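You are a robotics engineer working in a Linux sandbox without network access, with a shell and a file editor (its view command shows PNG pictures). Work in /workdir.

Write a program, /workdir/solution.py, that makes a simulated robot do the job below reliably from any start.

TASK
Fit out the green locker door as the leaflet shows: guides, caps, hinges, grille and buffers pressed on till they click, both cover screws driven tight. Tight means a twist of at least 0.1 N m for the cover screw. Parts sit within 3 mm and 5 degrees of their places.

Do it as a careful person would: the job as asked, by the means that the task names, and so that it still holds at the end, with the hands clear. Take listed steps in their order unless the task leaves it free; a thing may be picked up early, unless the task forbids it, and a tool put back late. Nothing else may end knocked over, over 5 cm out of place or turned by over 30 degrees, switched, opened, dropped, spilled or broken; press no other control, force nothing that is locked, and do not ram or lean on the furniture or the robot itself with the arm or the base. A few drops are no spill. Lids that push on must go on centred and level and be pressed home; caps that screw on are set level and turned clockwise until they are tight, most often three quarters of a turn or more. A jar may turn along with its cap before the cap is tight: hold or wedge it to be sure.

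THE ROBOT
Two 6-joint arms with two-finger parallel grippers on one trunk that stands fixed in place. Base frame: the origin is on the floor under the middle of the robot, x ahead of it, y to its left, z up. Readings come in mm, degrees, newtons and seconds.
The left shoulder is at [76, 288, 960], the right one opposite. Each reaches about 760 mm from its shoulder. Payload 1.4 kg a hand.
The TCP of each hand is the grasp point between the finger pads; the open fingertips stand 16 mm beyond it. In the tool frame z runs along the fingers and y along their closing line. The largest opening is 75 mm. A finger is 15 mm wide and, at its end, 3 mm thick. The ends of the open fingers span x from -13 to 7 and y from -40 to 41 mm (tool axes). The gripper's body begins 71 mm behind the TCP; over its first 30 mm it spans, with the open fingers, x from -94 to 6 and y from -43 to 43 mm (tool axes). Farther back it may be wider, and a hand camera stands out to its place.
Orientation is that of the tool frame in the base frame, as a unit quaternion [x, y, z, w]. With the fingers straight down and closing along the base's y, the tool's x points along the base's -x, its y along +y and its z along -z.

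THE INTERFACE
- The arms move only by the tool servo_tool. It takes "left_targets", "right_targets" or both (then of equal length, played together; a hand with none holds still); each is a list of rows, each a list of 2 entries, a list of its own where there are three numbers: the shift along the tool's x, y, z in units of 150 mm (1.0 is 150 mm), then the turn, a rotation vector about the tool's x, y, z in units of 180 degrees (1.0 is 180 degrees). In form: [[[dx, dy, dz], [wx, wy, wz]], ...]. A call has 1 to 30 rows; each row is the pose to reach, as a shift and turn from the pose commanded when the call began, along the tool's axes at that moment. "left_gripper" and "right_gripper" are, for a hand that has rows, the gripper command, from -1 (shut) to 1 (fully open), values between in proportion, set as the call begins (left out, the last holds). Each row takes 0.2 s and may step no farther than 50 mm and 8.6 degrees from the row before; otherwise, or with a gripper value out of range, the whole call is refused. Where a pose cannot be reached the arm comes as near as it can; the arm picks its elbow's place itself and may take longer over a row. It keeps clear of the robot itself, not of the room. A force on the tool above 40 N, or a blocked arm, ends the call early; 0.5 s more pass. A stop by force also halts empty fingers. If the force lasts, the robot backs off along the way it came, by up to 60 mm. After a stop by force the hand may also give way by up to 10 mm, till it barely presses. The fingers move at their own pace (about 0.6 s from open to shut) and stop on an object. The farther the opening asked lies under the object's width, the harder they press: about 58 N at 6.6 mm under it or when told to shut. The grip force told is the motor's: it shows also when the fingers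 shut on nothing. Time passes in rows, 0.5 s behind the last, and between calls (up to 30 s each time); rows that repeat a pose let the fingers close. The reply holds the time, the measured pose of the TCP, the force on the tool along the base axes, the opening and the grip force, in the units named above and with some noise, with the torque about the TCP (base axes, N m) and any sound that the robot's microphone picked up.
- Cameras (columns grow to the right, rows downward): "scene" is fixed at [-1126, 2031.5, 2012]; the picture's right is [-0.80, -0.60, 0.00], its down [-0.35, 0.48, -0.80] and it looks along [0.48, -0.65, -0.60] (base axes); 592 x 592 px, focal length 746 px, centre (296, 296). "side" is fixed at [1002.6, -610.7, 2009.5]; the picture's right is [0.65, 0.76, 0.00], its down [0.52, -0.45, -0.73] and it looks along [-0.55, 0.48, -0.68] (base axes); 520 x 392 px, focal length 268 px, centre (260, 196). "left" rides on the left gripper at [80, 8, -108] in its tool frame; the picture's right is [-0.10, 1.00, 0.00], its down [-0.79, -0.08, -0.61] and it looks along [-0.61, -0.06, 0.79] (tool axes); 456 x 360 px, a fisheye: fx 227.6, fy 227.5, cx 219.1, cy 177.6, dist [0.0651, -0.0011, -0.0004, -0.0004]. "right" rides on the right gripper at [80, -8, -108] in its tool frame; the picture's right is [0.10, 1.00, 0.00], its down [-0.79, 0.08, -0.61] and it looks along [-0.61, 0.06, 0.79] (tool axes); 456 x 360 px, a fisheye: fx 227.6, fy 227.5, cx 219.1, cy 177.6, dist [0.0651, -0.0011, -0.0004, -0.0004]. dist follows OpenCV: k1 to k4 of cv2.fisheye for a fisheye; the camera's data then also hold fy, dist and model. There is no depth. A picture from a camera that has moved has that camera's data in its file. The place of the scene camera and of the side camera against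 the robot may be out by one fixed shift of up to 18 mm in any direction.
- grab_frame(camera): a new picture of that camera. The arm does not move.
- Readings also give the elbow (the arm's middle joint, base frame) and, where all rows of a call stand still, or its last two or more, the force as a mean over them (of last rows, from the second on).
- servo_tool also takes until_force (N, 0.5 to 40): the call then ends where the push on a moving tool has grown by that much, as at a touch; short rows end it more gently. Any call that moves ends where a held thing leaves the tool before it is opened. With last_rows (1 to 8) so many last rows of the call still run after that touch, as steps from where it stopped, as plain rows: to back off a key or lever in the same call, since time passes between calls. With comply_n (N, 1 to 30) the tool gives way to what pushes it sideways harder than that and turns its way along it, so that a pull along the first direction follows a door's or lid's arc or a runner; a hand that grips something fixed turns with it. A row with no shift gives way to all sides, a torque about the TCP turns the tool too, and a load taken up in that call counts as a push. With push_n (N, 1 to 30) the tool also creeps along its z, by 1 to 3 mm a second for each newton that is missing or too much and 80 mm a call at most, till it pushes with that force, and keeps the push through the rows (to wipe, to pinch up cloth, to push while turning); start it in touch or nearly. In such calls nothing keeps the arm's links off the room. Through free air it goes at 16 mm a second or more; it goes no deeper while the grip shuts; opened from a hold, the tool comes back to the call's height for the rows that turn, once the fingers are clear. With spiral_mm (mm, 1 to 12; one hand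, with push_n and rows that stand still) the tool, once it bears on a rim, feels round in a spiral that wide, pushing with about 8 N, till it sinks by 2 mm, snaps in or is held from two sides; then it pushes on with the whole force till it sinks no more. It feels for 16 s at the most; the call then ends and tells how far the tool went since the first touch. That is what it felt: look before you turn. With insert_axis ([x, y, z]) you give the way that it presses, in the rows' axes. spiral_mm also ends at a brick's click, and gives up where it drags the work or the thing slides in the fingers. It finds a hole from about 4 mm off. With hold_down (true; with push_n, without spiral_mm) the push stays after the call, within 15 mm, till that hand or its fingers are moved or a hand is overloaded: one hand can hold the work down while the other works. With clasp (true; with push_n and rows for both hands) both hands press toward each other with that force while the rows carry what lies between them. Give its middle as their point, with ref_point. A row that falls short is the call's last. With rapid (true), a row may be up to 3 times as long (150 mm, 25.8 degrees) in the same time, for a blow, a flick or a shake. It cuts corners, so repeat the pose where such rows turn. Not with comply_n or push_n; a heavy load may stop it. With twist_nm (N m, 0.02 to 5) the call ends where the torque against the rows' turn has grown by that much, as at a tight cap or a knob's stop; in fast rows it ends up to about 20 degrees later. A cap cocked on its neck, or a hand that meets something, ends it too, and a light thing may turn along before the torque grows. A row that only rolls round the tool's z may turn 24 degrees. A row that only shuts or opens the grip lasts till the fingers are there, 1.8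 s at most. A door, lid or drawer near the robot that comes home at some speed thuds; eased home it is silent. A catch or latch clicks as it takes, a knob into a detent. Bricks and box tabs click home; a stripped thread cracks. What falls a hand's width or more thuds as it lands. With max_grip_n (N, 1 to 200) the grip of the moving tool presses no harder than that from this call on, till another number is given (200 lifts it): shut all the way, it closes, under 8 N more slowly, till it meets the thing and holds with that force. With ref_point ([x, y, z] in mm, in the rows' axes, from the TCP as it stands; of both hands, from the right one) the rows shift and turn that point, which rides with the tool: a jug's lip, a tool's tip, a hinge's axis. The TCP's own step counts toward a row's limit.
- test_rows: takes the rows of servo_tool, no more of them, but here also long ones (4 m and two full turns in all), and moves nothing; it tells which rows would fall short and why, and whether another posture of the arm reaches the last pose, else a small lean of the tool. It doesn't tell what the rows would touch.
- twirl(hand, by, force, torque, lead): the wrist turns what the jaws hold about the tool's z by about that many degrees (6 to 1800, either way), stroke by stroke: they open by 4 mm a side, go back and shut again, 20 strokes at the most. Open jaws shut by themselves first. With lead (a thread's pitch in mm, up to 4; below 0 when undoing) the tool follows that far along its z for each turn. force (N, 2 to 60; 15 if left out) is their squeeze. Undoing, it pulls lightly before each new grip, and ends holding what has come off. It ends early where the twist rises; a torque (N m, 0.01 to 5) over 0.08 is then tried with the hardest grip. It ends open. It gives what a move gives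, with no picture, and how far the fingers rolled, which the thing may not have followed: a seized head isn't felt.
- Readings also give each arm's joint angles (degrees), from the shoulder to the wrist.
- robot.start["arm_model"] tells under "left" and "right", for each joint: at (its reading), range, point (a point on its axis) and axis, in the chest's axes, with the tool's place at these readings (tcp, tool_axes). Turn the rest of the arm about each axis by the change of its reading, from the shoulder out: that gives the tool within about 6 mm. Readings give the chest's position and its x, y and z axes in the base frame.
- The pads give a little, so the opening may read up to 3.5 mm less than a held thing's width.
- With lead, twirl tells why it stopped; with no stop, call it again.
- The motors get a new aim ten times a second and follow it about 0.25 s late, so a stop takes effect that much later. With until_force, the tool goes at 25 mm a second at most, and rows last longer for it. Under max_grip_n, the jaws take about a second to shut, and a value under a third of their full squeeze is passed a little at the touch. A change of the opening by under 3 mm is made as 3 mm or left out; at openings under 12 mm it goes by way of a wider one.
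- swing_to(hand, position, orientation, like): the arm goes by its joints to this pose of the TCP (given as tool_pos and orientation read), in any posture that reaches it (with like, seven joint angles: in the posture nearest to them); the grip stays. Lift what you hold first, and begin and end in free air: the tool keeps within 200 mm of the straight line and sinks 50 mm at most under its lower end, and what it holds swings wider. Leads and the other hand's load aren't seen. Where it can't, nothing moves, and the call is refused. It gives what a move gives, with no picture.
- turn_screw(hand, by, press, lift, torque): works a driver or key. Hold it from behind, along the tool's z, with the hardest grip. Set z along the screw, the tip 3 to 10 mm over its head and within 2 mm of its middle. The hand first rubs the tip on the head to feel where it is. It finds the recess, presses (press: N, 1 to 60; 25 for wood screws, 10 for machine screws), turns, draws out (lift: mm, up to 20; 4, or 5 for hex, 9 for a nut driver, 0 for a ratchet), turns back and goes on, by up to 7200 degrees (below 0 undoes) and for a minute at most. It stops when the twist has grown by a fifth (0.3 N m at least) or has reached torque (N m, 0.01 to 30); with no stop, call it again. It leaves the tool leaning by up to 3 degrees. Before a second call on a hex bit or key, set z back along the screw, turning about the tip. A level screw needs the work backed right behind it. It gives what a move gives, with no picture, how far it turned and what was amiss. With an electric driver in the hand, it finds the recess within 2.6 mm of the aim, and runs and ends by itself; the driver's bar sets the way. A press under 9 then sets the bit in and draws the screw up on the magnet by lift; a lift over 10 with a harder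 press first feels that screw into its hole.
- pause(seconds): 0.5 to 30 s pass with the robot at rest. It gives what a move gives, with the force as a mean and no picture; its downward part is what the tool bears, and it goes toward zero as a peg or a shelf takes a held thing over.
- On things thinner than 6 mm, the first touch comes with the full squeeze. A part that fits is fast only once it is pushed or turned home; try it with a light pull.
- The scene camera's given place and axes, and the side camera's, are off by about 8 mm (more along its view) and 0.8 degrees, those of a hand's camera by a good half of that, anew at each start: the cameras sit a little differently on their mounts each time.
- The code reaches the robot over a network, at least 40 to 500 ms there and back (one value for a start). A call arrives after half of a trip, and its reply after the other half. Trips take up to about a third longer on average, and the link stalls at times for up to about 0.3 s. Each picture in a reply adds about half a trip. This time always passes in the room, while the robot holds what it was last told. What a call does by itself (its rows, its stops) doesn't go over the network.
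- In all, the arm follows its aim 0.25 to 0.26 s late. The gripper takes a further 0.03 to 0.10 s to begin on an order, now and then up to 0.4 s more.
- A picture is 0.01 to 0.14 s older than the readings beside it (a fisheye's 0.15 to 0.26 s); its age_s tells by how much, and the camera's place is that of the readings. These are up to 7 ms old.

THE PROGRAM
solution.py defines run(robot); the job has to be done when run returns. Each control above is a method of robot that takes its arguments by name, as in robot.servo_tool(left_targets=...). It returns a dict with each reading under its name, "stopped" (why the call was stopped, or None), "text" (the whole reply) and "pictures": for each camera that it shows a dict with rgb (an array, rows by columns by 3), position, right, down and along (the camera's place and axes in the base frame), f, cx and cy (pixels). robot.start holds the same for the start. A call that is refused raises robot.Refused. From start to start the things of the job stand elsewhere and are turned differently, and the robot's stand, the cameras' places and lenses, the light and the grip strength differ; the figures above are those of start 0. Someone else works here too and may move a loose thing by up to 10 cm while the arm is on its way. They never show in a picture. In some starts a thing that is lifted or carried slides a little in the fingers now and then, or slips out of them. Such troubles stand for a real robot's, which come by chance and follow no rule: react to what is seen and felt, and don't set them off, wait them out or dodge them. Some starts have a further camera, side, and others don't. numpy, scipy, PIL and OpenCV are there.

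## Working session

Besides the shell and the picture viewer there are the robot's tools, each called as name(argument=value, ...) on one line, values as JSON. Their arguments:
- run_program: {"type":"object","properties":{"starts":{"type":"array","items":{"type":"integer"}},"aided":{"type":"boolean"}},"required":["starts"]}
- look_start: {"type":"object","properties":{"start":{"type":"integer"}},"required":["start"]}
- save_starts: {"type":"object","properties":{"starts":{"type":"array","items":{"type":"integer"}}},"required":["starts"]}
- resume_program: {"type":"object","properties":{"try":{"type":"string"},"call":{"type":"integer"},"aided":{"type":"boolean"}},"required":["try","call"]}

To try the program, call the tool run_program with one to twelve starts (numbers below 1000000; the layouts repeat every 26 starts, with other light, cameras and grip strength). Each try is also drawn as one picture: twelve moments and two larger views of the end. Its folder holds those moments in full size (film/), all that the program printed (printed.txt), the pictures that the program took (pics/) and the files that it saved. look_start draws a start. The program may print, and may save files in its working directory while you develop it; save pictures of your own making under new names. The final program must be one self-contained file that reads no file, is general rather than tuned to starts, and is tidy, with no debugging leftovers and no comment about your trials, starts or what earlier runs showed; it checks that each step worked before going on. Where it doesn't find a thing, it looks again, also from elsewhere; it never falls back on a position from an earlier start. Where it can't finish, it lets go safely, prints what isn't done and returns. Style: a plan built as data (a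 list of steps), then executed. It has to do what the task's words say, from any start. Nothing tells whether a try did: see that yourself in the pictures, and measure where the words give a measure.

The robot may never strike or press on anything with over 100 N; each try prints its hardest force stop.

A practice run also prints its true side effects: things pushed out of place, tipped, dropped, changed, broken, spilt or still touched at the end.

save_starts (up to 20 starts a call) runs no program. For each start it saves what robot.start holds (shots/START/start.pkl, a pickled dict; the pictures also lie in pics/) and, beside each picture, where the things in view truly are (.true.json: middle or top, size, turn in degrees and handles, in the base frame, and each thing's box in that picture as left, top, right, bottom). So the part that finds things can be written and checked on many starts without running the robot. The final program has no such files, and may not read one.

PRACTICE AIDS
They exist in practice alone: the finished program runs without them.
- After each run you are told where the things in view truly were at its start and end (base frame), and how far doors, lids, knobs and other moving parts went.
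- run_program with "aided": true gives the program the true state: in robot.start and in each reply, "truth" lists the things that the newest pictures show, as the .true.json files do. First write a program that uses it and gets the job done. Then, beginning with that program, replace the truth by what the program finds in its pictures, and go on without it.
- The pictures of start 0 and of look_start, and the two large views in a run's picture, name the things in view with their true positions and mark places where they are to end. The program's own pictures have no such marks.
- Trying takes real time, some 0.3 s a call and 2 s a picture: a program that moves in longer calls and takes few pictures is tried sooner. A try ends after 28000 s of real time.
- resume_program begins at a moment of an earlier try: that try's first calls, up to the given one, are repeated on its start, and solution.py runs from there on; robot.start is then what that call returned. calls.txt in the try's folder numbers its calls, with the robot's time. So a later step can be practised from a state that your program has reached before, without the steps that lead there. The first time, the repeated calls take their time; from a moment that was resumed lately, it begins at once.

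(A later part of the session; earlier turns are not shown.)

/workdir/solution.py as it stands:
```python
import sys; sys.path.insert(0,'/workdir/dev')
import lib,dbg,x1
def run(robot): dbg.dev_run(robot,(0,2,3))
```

```bash
cd /workdir; ls dev dev/src; wc -l dev/src/*.py
```

```text
dev:
__pycache__
ba0.pkl
ba0.py
base0.py
build.py
cam.py
d1.py
dbg.py
ed.py
exp.py
f1.py
f2.py
f3.py
fit_hand.py
fit_hand2.py
fp.py
g1.py
hand0.pkl
j1.py
j2.py
kin.py
l1.pkl
l1.py
l2.py
l3.py
l4.py
l5.py
last.sh
lib.py
m.py
mont.py
o1.py
o2.py
o3.py
o4.py
o5.py
o6.py
o7.py
pl.py
plot.py
ps.py
q1.py
q2.py
r6.py
refine.py
s1.py
s2.py
s3.py
s4.py
s5.py
s6.py
s7.py
scene6.pkl
sf.py
shape.json
shape.py
sv.py
t.sh
x1.pyls: cannot access 'dev/src': No such file or directory
wc: 'dev/src/*.py': No such file or directory
```

```bash
cd /workdir/dev/src; cat 50_arm.py 76_fitting.py 80_plan.py
```

```text
bash: cd: /workdir/dev/src: No such file or directory
cat: 50_arm.py: No such file or directory
cat: 76_fitting.py: No such file or directory
cat: 80_plan.py: No such file or directory
```

```bash
cd /workdir; ls; wc -l src/*.py; cat dev/build.py; cat src/50_arm.py
```

```text
dev
pics
runs
shots
solution.py
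src
start0
v
   255 src/10_geometry.py
   116 src/20_models.py
    82 src/25_kinds.py
   229 src/30_vision.py
    68 src/40_kinematics.py
   214 src/50_arm.py
   155 src/60_bench.py
   332 src/64_finding.py
   238 src/66_routes.py
   201 src/70_survey.py
   144 src/74_handling.py
   212 src/76_fitting.py
    63 src/80_plan.py
     2 src/99_debug.py
  2311 total
import glob,sys,re
def build(final=False):
    text=''.join(open(f).read() for f in sorted(glob.glob('/workdir/src/[0-9]*.py')))
    if final: text=''.join(l for l in text.splitlines(True) if '#DBG' not in l)
    return text
if __name__=='__main__':
    open('/workdir/dev/lib.py','w').write(build())
    if 'dbg' in sys.argv: open('/workdir/solution.py','w').write(build())
    if 'final' in sys.argv: open('/workdir/solution.py','w').write(build(True))


# ---------------------------------------------------------------- the arms

FRICTION = np.array([0.04, 0.25, 0.08, 0.45, 0.38, 0.5])
BACKLASH = np.array([0.16, 0.05, 0.03, 0.04, 0.08, 0.08])
STICKINESS = np.array([0.3, 0.6, 0.3, 2.5, 2.5, 0.8])
JOINT_SCATTER = np.array([0.1, 0.05, 0.05, 0.08, 0.12, 0.12])
POSE_SCATTER = np.diag([0.4, 0.4, 0.4, 0.1, 0.1, 0.1]) ** 2
ERROR_SPREADS = np.r_[1, 1.5, 1.5, 3, 2, 2.5, 2, 2, 3, 0.5, 0.7, 0.4, 15, 15, 15, 0.6, 1, 2, 0.04, 0.1, 0.3, 1, [0.4] * 6]
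WIDEST = 75.0


class Trouble(Exception):
    """The job cannot go on."""


class Mishap(Trouble):
    """A move did not go as it should, and may be tried again."""


class Arm:
    """An arm with its hand. It learns from the hand's pictures where it truly stands in the kit's frame."""

    def __init__(self, robot, hand):
        self.robot, self.hand = robot, hand
        self.base = np.eye(4)
        self.errors, self.doubt = np.zeros(len(ERROR_SPREADS)), np.diag(ERROR_SPREADS ** 2)
        self.sightings = []
        self.drag, self.slack, self.residue = np.zeros(6), np.zeros(6), np.zeros(6)
        self.joints = joint_angles(hand, robot.start)
        self.read(robot.start)
        picture = robot.start["pictures"][hand]
        self.lens = Lens(picture)
        self.mount = inverse(self.read_pose) @ camera_pose(picture)
        self.cast = np.array([0, -0.06, 4.8], np.float32)
        self.load, self.parked, self.clicked = None, False, False

    def read(self, reply):
        self.reply = reply
        self.gap = reply[f"{self.hand}_finger_gap"]
        self.force = np.array(reply[f"{self.hand}_contact_force"])
        self.read_pose = frame(reply[f"{self.hand}_tool_pos"],
                               Rotation.from_quat(reply[f"{self.hand}_orientation"]).as_matrix())
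        joints = joint_angles(self.hand, reply)
        tool, points, axes = forward(self.hand, joints)
        slopes = jacobian(tool, points, axes)[:3]
        joints += slopes.T @ np.linalg.solve(slopes @ slopes.T + 0.5 * np.eye(3), self.read_pose[:3, 3] - tool[:3, 3])
        self.slack = np.clip(self.slack - (joints - self.joints), -BACKLASH, BACKLASH)
        self.residue = self.residue * np.exp(-np.abs(joints - self.joints).max() / 60)
        self.joints = joints

    def predict(self, joints, slack):
        """The true pose of the hand at these joint readings, and its slopes by the errors of the arm."""
        zero, mount, base, sag, play = np.split(self.errors, (6, 12, 18, 22))
        torques = gravity_torques(*forward(self.hand, joints))
        tool, points, axes = forward(self.hand, joints + zero + np.r_[0, sag, 0] * torques + (1 + play) * slack)
        stand = nudged(self.base, base, carry(self.base, shoulder(self.hand)))
        pose = stand @ tool @ frame(mount[:3], mount[3:])
        slopes = jacobian(pose, carry(stand, points), axes @ stand[:3, :3].T)
        return pose, np.c_[slopes, lever(np.zeros(3), pose[:3, :3]), lever(pose[:3, 3] - carry(stand, shoulder(self.hand))),
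                           (slopes * torques)[:, 1:5], slopes * slack]

    @property
    def pose(self):
        return nudged(self.predict(self.joints, self.slack)[0], self.residue)

    def uncertainty(self):
        slopes = self.predict(self.joints, self.slack)[1]
        return slopes @ self.doubt @ slopes.T + scatter(slopes)

    def learn(self, pose, information):
        """Take in a pose of the hand that a picture gave, with what the picture alone says about it."""
        slopes = self.predict(self.joints, self.slack)[1]
        weight = np.linalg.inv(np.eye(6) + information @ scatter(slopes)) @ information
        pull = np.linalg.solve(self.uncertainty(), offset(pose, self.pose))
        measured = nudged(pose, np.linalg.solve(information + 1e-2 * np.eye(6), pull))
        self.sightings = self.sightings[:16] + self.sightings[16:][-30:] + [(self.joints, self.slack, measured, weight)]
        for _ in range(3 if len(self.sightings) < 4 else 1):
            total, push = np.diag(ERROR_SPREADS ** -2.0), -self.errors / ERROR_SPREADS ** 2
            for joints, slack, seen, trust in self.sightings:
                expected, slopes = self.predict(joints, slack)
                miss = offset(seen, expected)
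                trust = trust / (1 + miss @ trust @ miss / 40 * (len(self.sightings) >= 4))
                total, push = total + slopes.T @ trust @ slopes, push + slopes.T @ trust @ miss
            self.doubt = np.linalg.inv(total)
            self.errors = self.errors + self.doubt @ push
        expected, slopes = self.predict(self.joints, self.slack)
        loose = JOINT_SCATTER ** 2 * (slopes[:, :6].T @ np.linalg.solve(scatter(slopes), offset(pose, expected)))
        self.slack = np.clip(self.slack + loose, -BACKLASH, BACKLASH)
        self.residue = offset(pose, self.predict(self.joints, self.slack)[0])

    def forget(self, joints):
        self.sightings = [sighting for sighting in self.sightings if sighting[0] is not joints]

    def reach(self, poses):
        """Joint readings for these true poses, roughly, and how far inside the arm's range they lie."""
        zero, mount, base, sag, _ = np.split(self.errors, (6, 12, 18, 22))
        stand = nudged(self.base, base, carry(self.base, shoulder(self.hand)))
        return solve(self.hand, inverse(stand) @ poses @ inverse(frame(mount[:3], mount[3:])),
                     zero + np.r_[0, sag, 0] * [0, 13, 6.5, 0.5, 0, 0])

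    def joints_for(self, pose):
        """The joint readings that bring the hand from where it is to this true pose."""
        aim = pose
        for _ in range(2):
            joints = self.reach(aim)[0]
            aim = nudged(aim, offset(pose, nudged(self.predict(joints, self.slack)[0], self.residue)))
        joints = self.reach(aim)[0]
        slack = np.clip(self.slack - (joints - self.joints) * 2, -BACKLASH, BACKLASH)
        return joints - (slack - self.slack) * (1 + self.errors[22:])

    def call(self, rows, opening=None, **options):
        """Move through these poses, given from the present one. False if it ended at a stop that was asked for."""
        if opening is not None:
            options[f"{self.hand}_gripper"] = float(np.clip(2 * opening / WIDEST - 1, -1, 1))
        rows = [[(row[:3, 3] / 150).tolist(), (rotvec(row) / 180).tolist()] for row in rows]
        try:
            self.read(self.robot.servo_tool(**{f"{self.hand}_targets": rows}, **options))
        except self.robot.Refused as refusal:
            raise Mishap(str(refusal)) from refusal
        trace(self, rows, options)  #DBG
        self.parked, self.clicked = False, self.clicked or "snap" in self.reply["text"].partition("heard:")[2]
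        if self.reply["stopped"] and not options.keys() & {"twist_nm", "spiral_mm", "until_force"}:
            raise Mishap(self.reply["stopped"])
        return not self.reply["stopped"]

    def follow(self, path, still=1, **options):
        """Go through these joint readings, one to a row, leading each joint by its friction."""
        for first in range(0, len(path), 24):
            aim, last, rows = forward(self.hand, self.joints + FRICTION * self.drag)[0], self.joints, [np.eye(4)]
            for joints in path[first:first + 24]:
                self.drag, last = np.clip(self.drag + (joints - last) / 0.08, -1, 1), joints
                rows.append(inverse(aim) @ forward(self.hand, joints + FRICTION * self.drag)[0])
            steps = [blend(a, b, k / n) for a, b in itertools.pairwise(rows)
                     for n in [rows_between(a, b, 49, 8.4)] for k in range(1, n + 1)]
            steps += steps[-1:] * still * (first + 24 >= len(path))
            if not self.call(steps[:30], **options):
                return False
        return True

    def glide(self, pose, speed=60, **options):
        """Go along a straight line to a true pose, at about this many mm a second."""
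        start = self.pose
        shares = eased(rows_between(start, pose, speed / 5, min(5, speed / 15)))
        return self.follow([self.joints_for(blend(start, pose, share)) for share in shares], **options)

    def swing(self, *stops, **options):
        """Go by the joints through these readings."""
        path = []
        for start, end in itertools.pairwise((self.joints, *stops)):
            poses = [forward(self.hand, joints)[0] for joints in np.linspace(start, end, 9)]
            rows = max(rows_between(a, b, 38 / 8, 6.5 / 8) for a, b in itertools.pairwise(poses))
            path += [start + (end - start) * share for share in eased(rows)]
        return self.follow(path, **options)

    def creep(self, aim, shift=(0, 0, 0), span=40):
        """Take one small step: on by this shift, and part of the way to the aim that the last step missed.

        The sticky wrist joints are spared, unless a miss in heading matters for a load of this span."""
        weights = np.r_[1, 1, 1, 0.7, 0.7, np.radians(span)]
        slopes = self.predict(self.joints, self.slack)[1][:, :6] * weights[:, None]
        step = 0.7 * np.linalg.solve(slopes.T @ slopes + np.diag(STICKINESS ** 2), slopes.T @ (weights * offset(aim, self.pose)))
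        step += self.reach(shifted(aim, shift))[0] - self.reach(aim)[0]
        step -= (np.clip(self.slack - 2 * step, -BACKLASH, BACKLASH) - self.slack) * (1 + self.errors[22:])
        self.drag = np.clip(self.drag + step / FRICTION, -1, 1)
        row = inverse(forward(self.hand, self.joints)[0]) @ forward(self.hand, self.joints + step)[0]
        count = rows_between(np.eye(4), row, 6, 3)
        self.call([blend(np.eye(4), row, (k + 1) / count) for k in range(count)])

    def ease_to(self, aim, span=40, up=Z):
        """Come down on a pose from above in small steps, each of which corrects the last."""
        height = offset(self.pose, aim)[:3] @ up
        for above, below in itertools.pairwise(np.linspace(height, 0, int(abs(height) / 1.6) + 2)):
            self.creep(shifted(aim, above * up), (below - above) * up, span)
        for _ in range(3):
            if np.linalg.norm(offset(self.pose, aim)[:3] * (1, 1, 0.6)) > 0.9:
                self.creep(aim, span=span)
        log("   eased", offset(self.pose, aim))  #DBG

    def stir(self, shifts, force):
        """Slide the tool through these level shifts under a push, with the three joints that stick least."""
        steps = np.linalg.solve(self.predict(self.joints, self.slack)[1][:3, :3], np.transpose(shifts)).T
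        steps += BACKLASH[:3] * np.sign(np.diff(steps, axis=0, prepend=0)) + self.slack[:3]
        self.follow(self.joints + np.pad(steps, ((0, 0), (0, 3))), still=0, **self.downward(force))

    def wait(self, rows=1, **options):
        return self.call([np.eye(4)] * rows, **options)

    def downward(self, force):
        """The options that make a move press straight down with this force."""
        return {"push_n": float(force), "insert_axis": (-self.pose[2, :3]).tolist()}

    def push(self, force, rows=8, **options):
        return self.wait(rows, **self.downward(force), **options)


def scatter(slopes):
    return POSE_SCATTER + slopes[:, :6] * JOINT_SCATTER ** 2 @ slopes[:, :6].T


def rows_between(a, b, shift, turn):
    step = offset(b, a)
    return max(1, int(np.ceil(max(np.linalg.norm(step[:3]) / shift, np.linalg.norm(step[3:]) / turn))))


def eased(rows):
    """Shares of a way, row by row, with no step longer than one of so many even ones; it starts and ends softly."""
    steps = np.r_[[0.5] * (rows > 2), np.ones(rows - (rows > 1)), [0.5, 0.15] if rows > 1 else []]
    return np.cumsum(steps) / steps.sum()


def camera_pose(picture):
    return squared(frame(picture["position"], np.array([picture["right"], picture["down"], picture["along"]]).T))
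```

```bash
cd /workdir/src; cat 76_fitting.py 80_plan.py
```

```text
# ---------------------------------------------------------------- fitting parts

MOVES = 18
# Where fingertips may press on a part, and how far apart.
PRESS_POINTS = {"grille": ((0, 0, 16.2), 26), "hinge": ((1, 0, 2.5), 6), "stiffener": ((0, 0, 15.7), 14)}
COVER_TOP = FLOOR + 33.6
TWIST = 0.17


class Fitter(Handler):
    """Carries out the steps of the job."""

    def choose(self, step):
        """The loose part that is easiest to bring to the step's place, with its routes."""
        loose = [part for part in self.parts if part.kind.name == step.name and not part.fitted] or [self.search(step.name)]
        offers = [(part, Routes(part.kind, step.goals(), self.arms, Room(self.bodies(part)))) for part in loose]
        return min(offers, key=lambda offer: offer[1].best_pick(offer[0].pose)[0])

    def fit(self, step):
        """Bring a part to its place with as many moves as that takes, and see that it sits there."""
        part, routes = self.choose(step)
        shunned, presses = np.zeros(routes.size), 0
        for _ in range(MOVES):
            holder = next((arm for arm in self.arms if arm.load), None)
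            try:
                if holder:
                    self.deliver(holder, step, routes)
                elif not part.sure:
                    part = self.search(step.name, part)
                elif step.name in PRESS_POINTS and within(part.kind.apart(part.pose, step.seat), 14, 20) and presses < 3:
                    presses += 1
                    self.press(part, step)
                else:
                    presses = 0
                    self.fetch(part, routes, shunned)
            except Mishap as mishap:
                log("  MISHAP", mishap)  #DBG
                self.back_off()
            if part.fitted:
                return
        raise Trouble(f"the {step.name} does not go home")

    def fetch(self, part, routes, shunned):
        """Take a part in the hold that its best route starts with, or else in any way that gets it out."""
        cost, hold, tool = routes.best_pick(part.pose, shunned)
        log(" fetch %.1f" % cost, part.centre, describe(routes, hold, tool))  #DBG
        if np.isfinite(cost):
            arm, grip = divmod(hold, len(routes.grips.poses))
            part.pose = tool @ inverse(routes.grips.poses[grip])
            shunned[np.abs(np.arange(routes.size) - hold) < 3] += 0.25
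            return self.take(self.arms[arm], part, tool, routes.grips.widths[grip], hold)
        grips = rough_grips(part, self.arms, routes.room)
        log(" rough", [round(each[0], 1) for each in grips[:3]])  #DBG
        if not grips:
            raise Trouble(f"no hand can take the {part.kind.name}")
        _, arm, tool, gap = grips[np.random.default_rng(int(self.arms[0].reply["time_s"])).integers(min(3, len(grips)))]
        self.take(arm, part, tool, gap - 6)

    def deliver(self, arm, step, routes):
        """Bring the load to its place, or lay it down where it can be taken in a better way."""
        pose, goal = (None, None) if arm.load.hold is None else routes.best_place(arm.load.hold)
        log(" deliver", goal, None if pose is None else pose[:3, 3])  #DBG
        if goal is None:
            self.lay_down(arm, routes.room, self.resting_place(arm, routes.room) if pose is None else pose)
        else:
            self.insert(arm, step, routes.room, pose, goal > 0)

    def insert(self, arm, step, room, seat, leans):
        """Lower the load into its seat, feeling for it if need be, press it home and let go. A leaning one is only set down."""
        part, load = arm.load.part, arm.load
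        entry, span = -room.tight.clearance(carry(seat, part.kind.filling)), np.clip(part.kind.model.radius, 25, 120)
        view = self.hover(arm, room, seat, entry + 11)
        if step.on:
            seat = self.seat_on(step.on, view, seat)
        tool = seat @ inverse(load.pose)
        arm.ease_to(shifted(tool, (entry + 0.5) * Z), span)
        arm.clicked, load.tries = False, load.tries + 1

        def height():
            log("  height", offset(arm.pose @ load.pose, seat), "of %.1f" % entry)  #DBG
            return carry(arm.pose @ load.pose - seat, part.kind.centre)[2]

        arm.push(min(step.push, 5), 10)
        if not leans:
            if height() > 1.5 and not arm.clicked:
                arm.push(max(step.push, 8), 10, spiral_mm=4)
            for force in (step.push, 30):
                if step.clicks and not arm.clicked and height() < entry - 2.5:
                    arm.push(force)
        arm.push(1, 5)
        if height() > 3 and not (leans or arm.clicked):
            load.hold = load.hold if load.tries < 2 else None
            arm.glide(shifted(arm.pose, 12 * Z), 30)
            raise Mishap(f"the {step.name} did not find its seat")
        self.release(arm)
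        self.inspect(arm, part, step)

    def seat_on(self, name, view, seat):
        """A seat on a part that has some play, moved to where this view shows that part."""
        host, load = next(part for part in self.parts if part.kind.name == name), view.arm.load
        others = FURNITURE + self.bodies(host) + [(load.part.kind.model, view.pose @ load.pose)]
        prior = np.array([0.6, 0.6, 0.05, 0.05, 0.05, 100 / host.kind.model.radius])
        host.pose = fit_body(host.kind.model, host.pose, [view], lambda _: others, prior, (2, 2, 1, 1))
        log("  host", offset(host.pose, host.seat))  #DBG
        return shifted(seat, (carry(host.pose @ inverse(host.seat), seat[:3, 3]) - seat[:3, 3]) * (1, 1, 0))

    def inspect(self, arm, part, step):
        """Look at a part that has been let go at its place, and note whether it sits there."""
        kind, views = part.kind, [self.look(arm)]
        seat = min((step.seat @ turn for turn in kind.symmetry), key=lambda pose: np.linalg.norm(offset(pose, part.pose)[3:]))
        for _ in range(3):
            evidence = [self.evidence(view, part) for view in views]
            home = refined(kind, seat, evidence, (2, 1, 1), False, 0.12)
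            free = ranked(refined(kind, pose, evidence, (4, 2, 2, 1, 1), False, 0.6) for pose in (shifted(seat, 4 * Z), part.pose))[0]
            miss = kind.apart(home.pose, seat)
            sits = home.sharpness > 0.3 and within(miss, 2, 3.5) and (free.score < 1.15 * home.score + 3 or within(kind.apart(free.pose, seat), 2, 3.5))
            log("  inspect", sits, arm.clicked, home.info, miss, free.info, kind.apart(free.pose, seat))  #DBG
            show(self, views[-1], home if sits else free, "ok" if sits else "bad")  #DBG
            if sits or len(views) > 2:
                break
            views += self.look_at(carry(seat, kind.centre), views)
        part.pose, part.seat, part.level = nudged(seat, miss * (1, 1, 0, 0, 0, 1)) if sits else free.pose, seat, False
        part.sure, part.fitted = sits or free.sharpness > 0.5, sits and (arm.clicked or not step.clicks)

    def press(self, part, step):
        """Slide a part that lies on its seat into line with the fingertips, and press it home."""
        point, opening = PRESS_POINTS[step.name]
        room, offers = Room(self.bodies()), []
        for arm, heading, lean in itertools.product(self.arms, range(-90, 91, 15), range(0, 50, 5)):
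            turn = leaning(heading, lean)
            tool = frame(carry(part.pose, point) - turn @ (6.3 * (lean > 0), 0, 16.7), turn)
            if room.for_tips(tool, opening, reliefs=[room.close])[0] > -3 and room.for_rest(tool, opening) > 6:
                offers.append((reach_cost(arm, tool[None])[0] + lean / 100 + abs(heading) / 150, arm, tool))
        cost, arm, tool = min(offers, key=first, default=(np.inf, None, None))
        if np.isinf(cost):
            raise Mishap(f"no fingertip reaches the {step.name}")
        grip = inverse(part.pose) @ tool
        self.travel(arm, shifted(tool, 14 * Z), opening)
        part.pose = refined(part.kind, part.pose, [self.evidence(self.look(arm), part)], (2, 1, 1), False, 0.15).pose
        arm.ease_to(shifted(part.pose @ grip, 2 * Z))
        arm.clicked, miss = False, part.kind.apart(step.seat, part.pose)
        log("  press", miss)  #DBG
        arm.push(4)
        if not within(miss * (1, 1, 0, 0, 0, 1), 0.6, 0.8):
            arm.glide(nudged(arm.pose, miss * (1.2, 1.2, 0, 0, 0, 1), part.centre), 5, **arm.downward(5))
        arm.push(step.push, 10, spiral_mm=3)
        if step.clicks and not arm.clicked:
            arm.push(30)
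        arm.push(1, 5)
        arm.glide(shifted(arm.pose, HOVER * Z), 40, still=3)
        self.inspect(arm, part, step)

    def stroke(self, place):
        """The arm and its poses for the longest clockwise stroke with the fingertips on a screw's head."""
        headings, offers = np.arange(150, -151, -7.5), []
        for arm, lean in itertools.product(self.arms, range(0, 36, 5)):
            pad = leaning(0, lean) @ np.array([(0.4 + min(lean, 15) / 5, 0, 15), (6.3, 0, 16.7)]).T
            tool = frame((-pad[0, 0], 0, COVER_TOP + 1.4 - pad[2, 1]), leaning(0, lean))
            tools = np.array([frame(np.multiply(place, (1, 1, 0)), heading * Z) @ tool for heading in headings])
            runs = [list(run) for fine, run in itertools.groupby(range(len(tools)), (arm.reach(tools)[1] > 4).__getitem__) if fine]
            for run in runs:
                spare = max(0, len(run) - 25) // 2
                offers.append((min(len(run), 25) - lean * 0.4, arm, tools[run[spare:len(run) - spare]]))
        if not offers:
            raise Trouble("no hand reaches a cover screw")
        return max(offers, key=first)[1:]

    def drive(self, step):
        """Turn a screw in between the fingertips, stroke by stroke, till two strokes in a row meet the twist."""
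        screw = min(self.parts, key=lambda part: np.linalg.norm(part.pose[:3, 3] - step.seat[:3, 3]))
        arm, tools = self.stroke(step.place)
        self.travel(arm, shifted(tools[0], 16 * Z), 22)
        self.look(arm)
        turned, stops = 0, 0
        while stops < 2:
            if turned > 4000:
                raise Trouble("a cover screw does not get tight")
            arm.ease_to(tools[0])
            arm.wait(3, opening=0)
            if not 6 < arm.gap < 13:
                self.withdraw(arm, 22)
                raise Trouble("a cover screw is out of its hole")
            start = arm.pose
            free = arm.follow([arm.joints_for(tool) for tool in tools[1:]], twist_nm=TWIST)
            done = int(np.argmin([np.linalg.norm(offset(tool, arm.pose)[3:]) for tool in tools]))
            turned, stops = turned + max(7.5 * done, 30), 0 if free else 1 + stops * (done < 5)
            log("  stroke", turned, stops, offset(arm.pose, tools[done]))  #DBG
            arm.wait(3, opening=22)
            if stops < 2:
                arm.follow([arm.joints_for(shifted(tool, 2.5 * Z)) for tool in tools[done::-1]], still=3)
                if turned % 900 < 7.5 * len(tools):
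                    self.look(arm)
        self.withdraw(arm, 22)
        evidence = [self.evidence(self.look(arm), screw)]
        down = shifted(step.seat, -6 * Z)
        heads = [judged(screw.kind, shifted(down, height * Z), evidence) for height in (0, 2, 4, 6)]
        log("  heads", *[head.info for head in heads])  #DBG
        show(self, evidence[0].view, heads[0], "screw")  #DBG
        screw.pose = down

    def finish(self):
        """Lay down what is still held, and take the hands away."""
        for arm in self.arms:
            with contextlib.suppress(Trouble):
                if arm.load:
                    room, arm.load.hold = Room(self.bodies()), None
                    self.lay_down(arm, room, self.resting_place(arm, room))
        for arm in self.arms:
            with contextlib.suppress(Trouble):
                self.park(arm)


# ---------------------------------------------------------------- the job

@dataclass(frozen=True)
class Step:
    """A part goes to a place on the door. It is pushed with some force, and may be set down with a lean where the arms are short."""
    name: str
    place: tuple
    heading: float = 0
    push: float = 6
    clicks: bool = False
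    lean: float = 0
    on: str | None = None
    action: str = "fit"

    @property
    def seat(self):
        return frame(np.add(self.place, FLOOR * Z), self.heading * Z)

    def goals(self):
        model, goals = KINDS[self.name].model, [(self.seat, 0)]
        for lean, low in itertools.product(np.arange(4, self.lean + 1, 4), (Y, -Y) if self.name == "hinge" else (-X,)):
            edge = carry(self.seat, model.corners[np.argmax(model.corners @ low - model.corners[:, 2])])
            goals.append((nudged(self.seat, np.r_[0, 0, 0, lean * np.cross(Z, low)], edge), lean * 0.04))
        return goals


PLAN = [
    Step("lock case", (LOCK, 0, 0)),
    Step("follower", (LOCK, 0, 0), on="lock case"),
    Step("barrel", (LOCK, 22, 0), on="lock case"),
    Step("dead bolt", (LOCK, -26, 2), on="lock case"),
    Step("rod guide", (LOCK - 15, 135, 0), push=22, clicks=True),
    Step("rod guide", (LOCK + 15, -135, 0), push=22, clicks=True),
    Step("latch rod", (LOCK - 15, 0, 14), on="follower"),
    Step("latch rod", (LOCK + 15, 0, 14), heading=180, on="follower"),
    Step("lock cover", (LOCK, 0, 0.6)),
    Step("cover screw", (LOCK, 68, 25.6), push=3),
    Step("cover screw", (LOCK, -68, 25.6), push=3),
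    Step("cover screw", (LOCK, 68, 25.6), action="drive"),
    Step("cover screw", (LOCK, -68, 25.6), action="drive"),
    Step("grille", (76, 0, 0), push=25, clicks=True, lean=40),
    Step("hinge", (75.7, 108, 0), push=22, clicks=True, lean=8),
    Step("hinge", (75.7, -108, 0), push=22, clicks=True, lean=8),
    Step("stiffener", (22, 0, 0), lean=16),
    Step("push cap", (22, 141.8, 2), push=20, clicks=True),
    Step("push cap", (22, -141.8, 2), push=20, clicks=True),
    Step("buffer", (-92, 103, 0), push=20, clicks=True),
    Step("buffer", (-92, -103, 0), push=20, clicks=True),
]


def run(robot):
    fitter, left = Fitter(robot), list(PLAN)
    try:
        fitter.survey()
        while left:
            getattr(fitter, left[0].action)(left[0])
            left.pop(0)
    except Trouble as trouble:
        print(f"Stopped: {trouble}. Not done:", ", ".join(f"{step.action} {step.name}" for step in left))
    fitter.finish()
```

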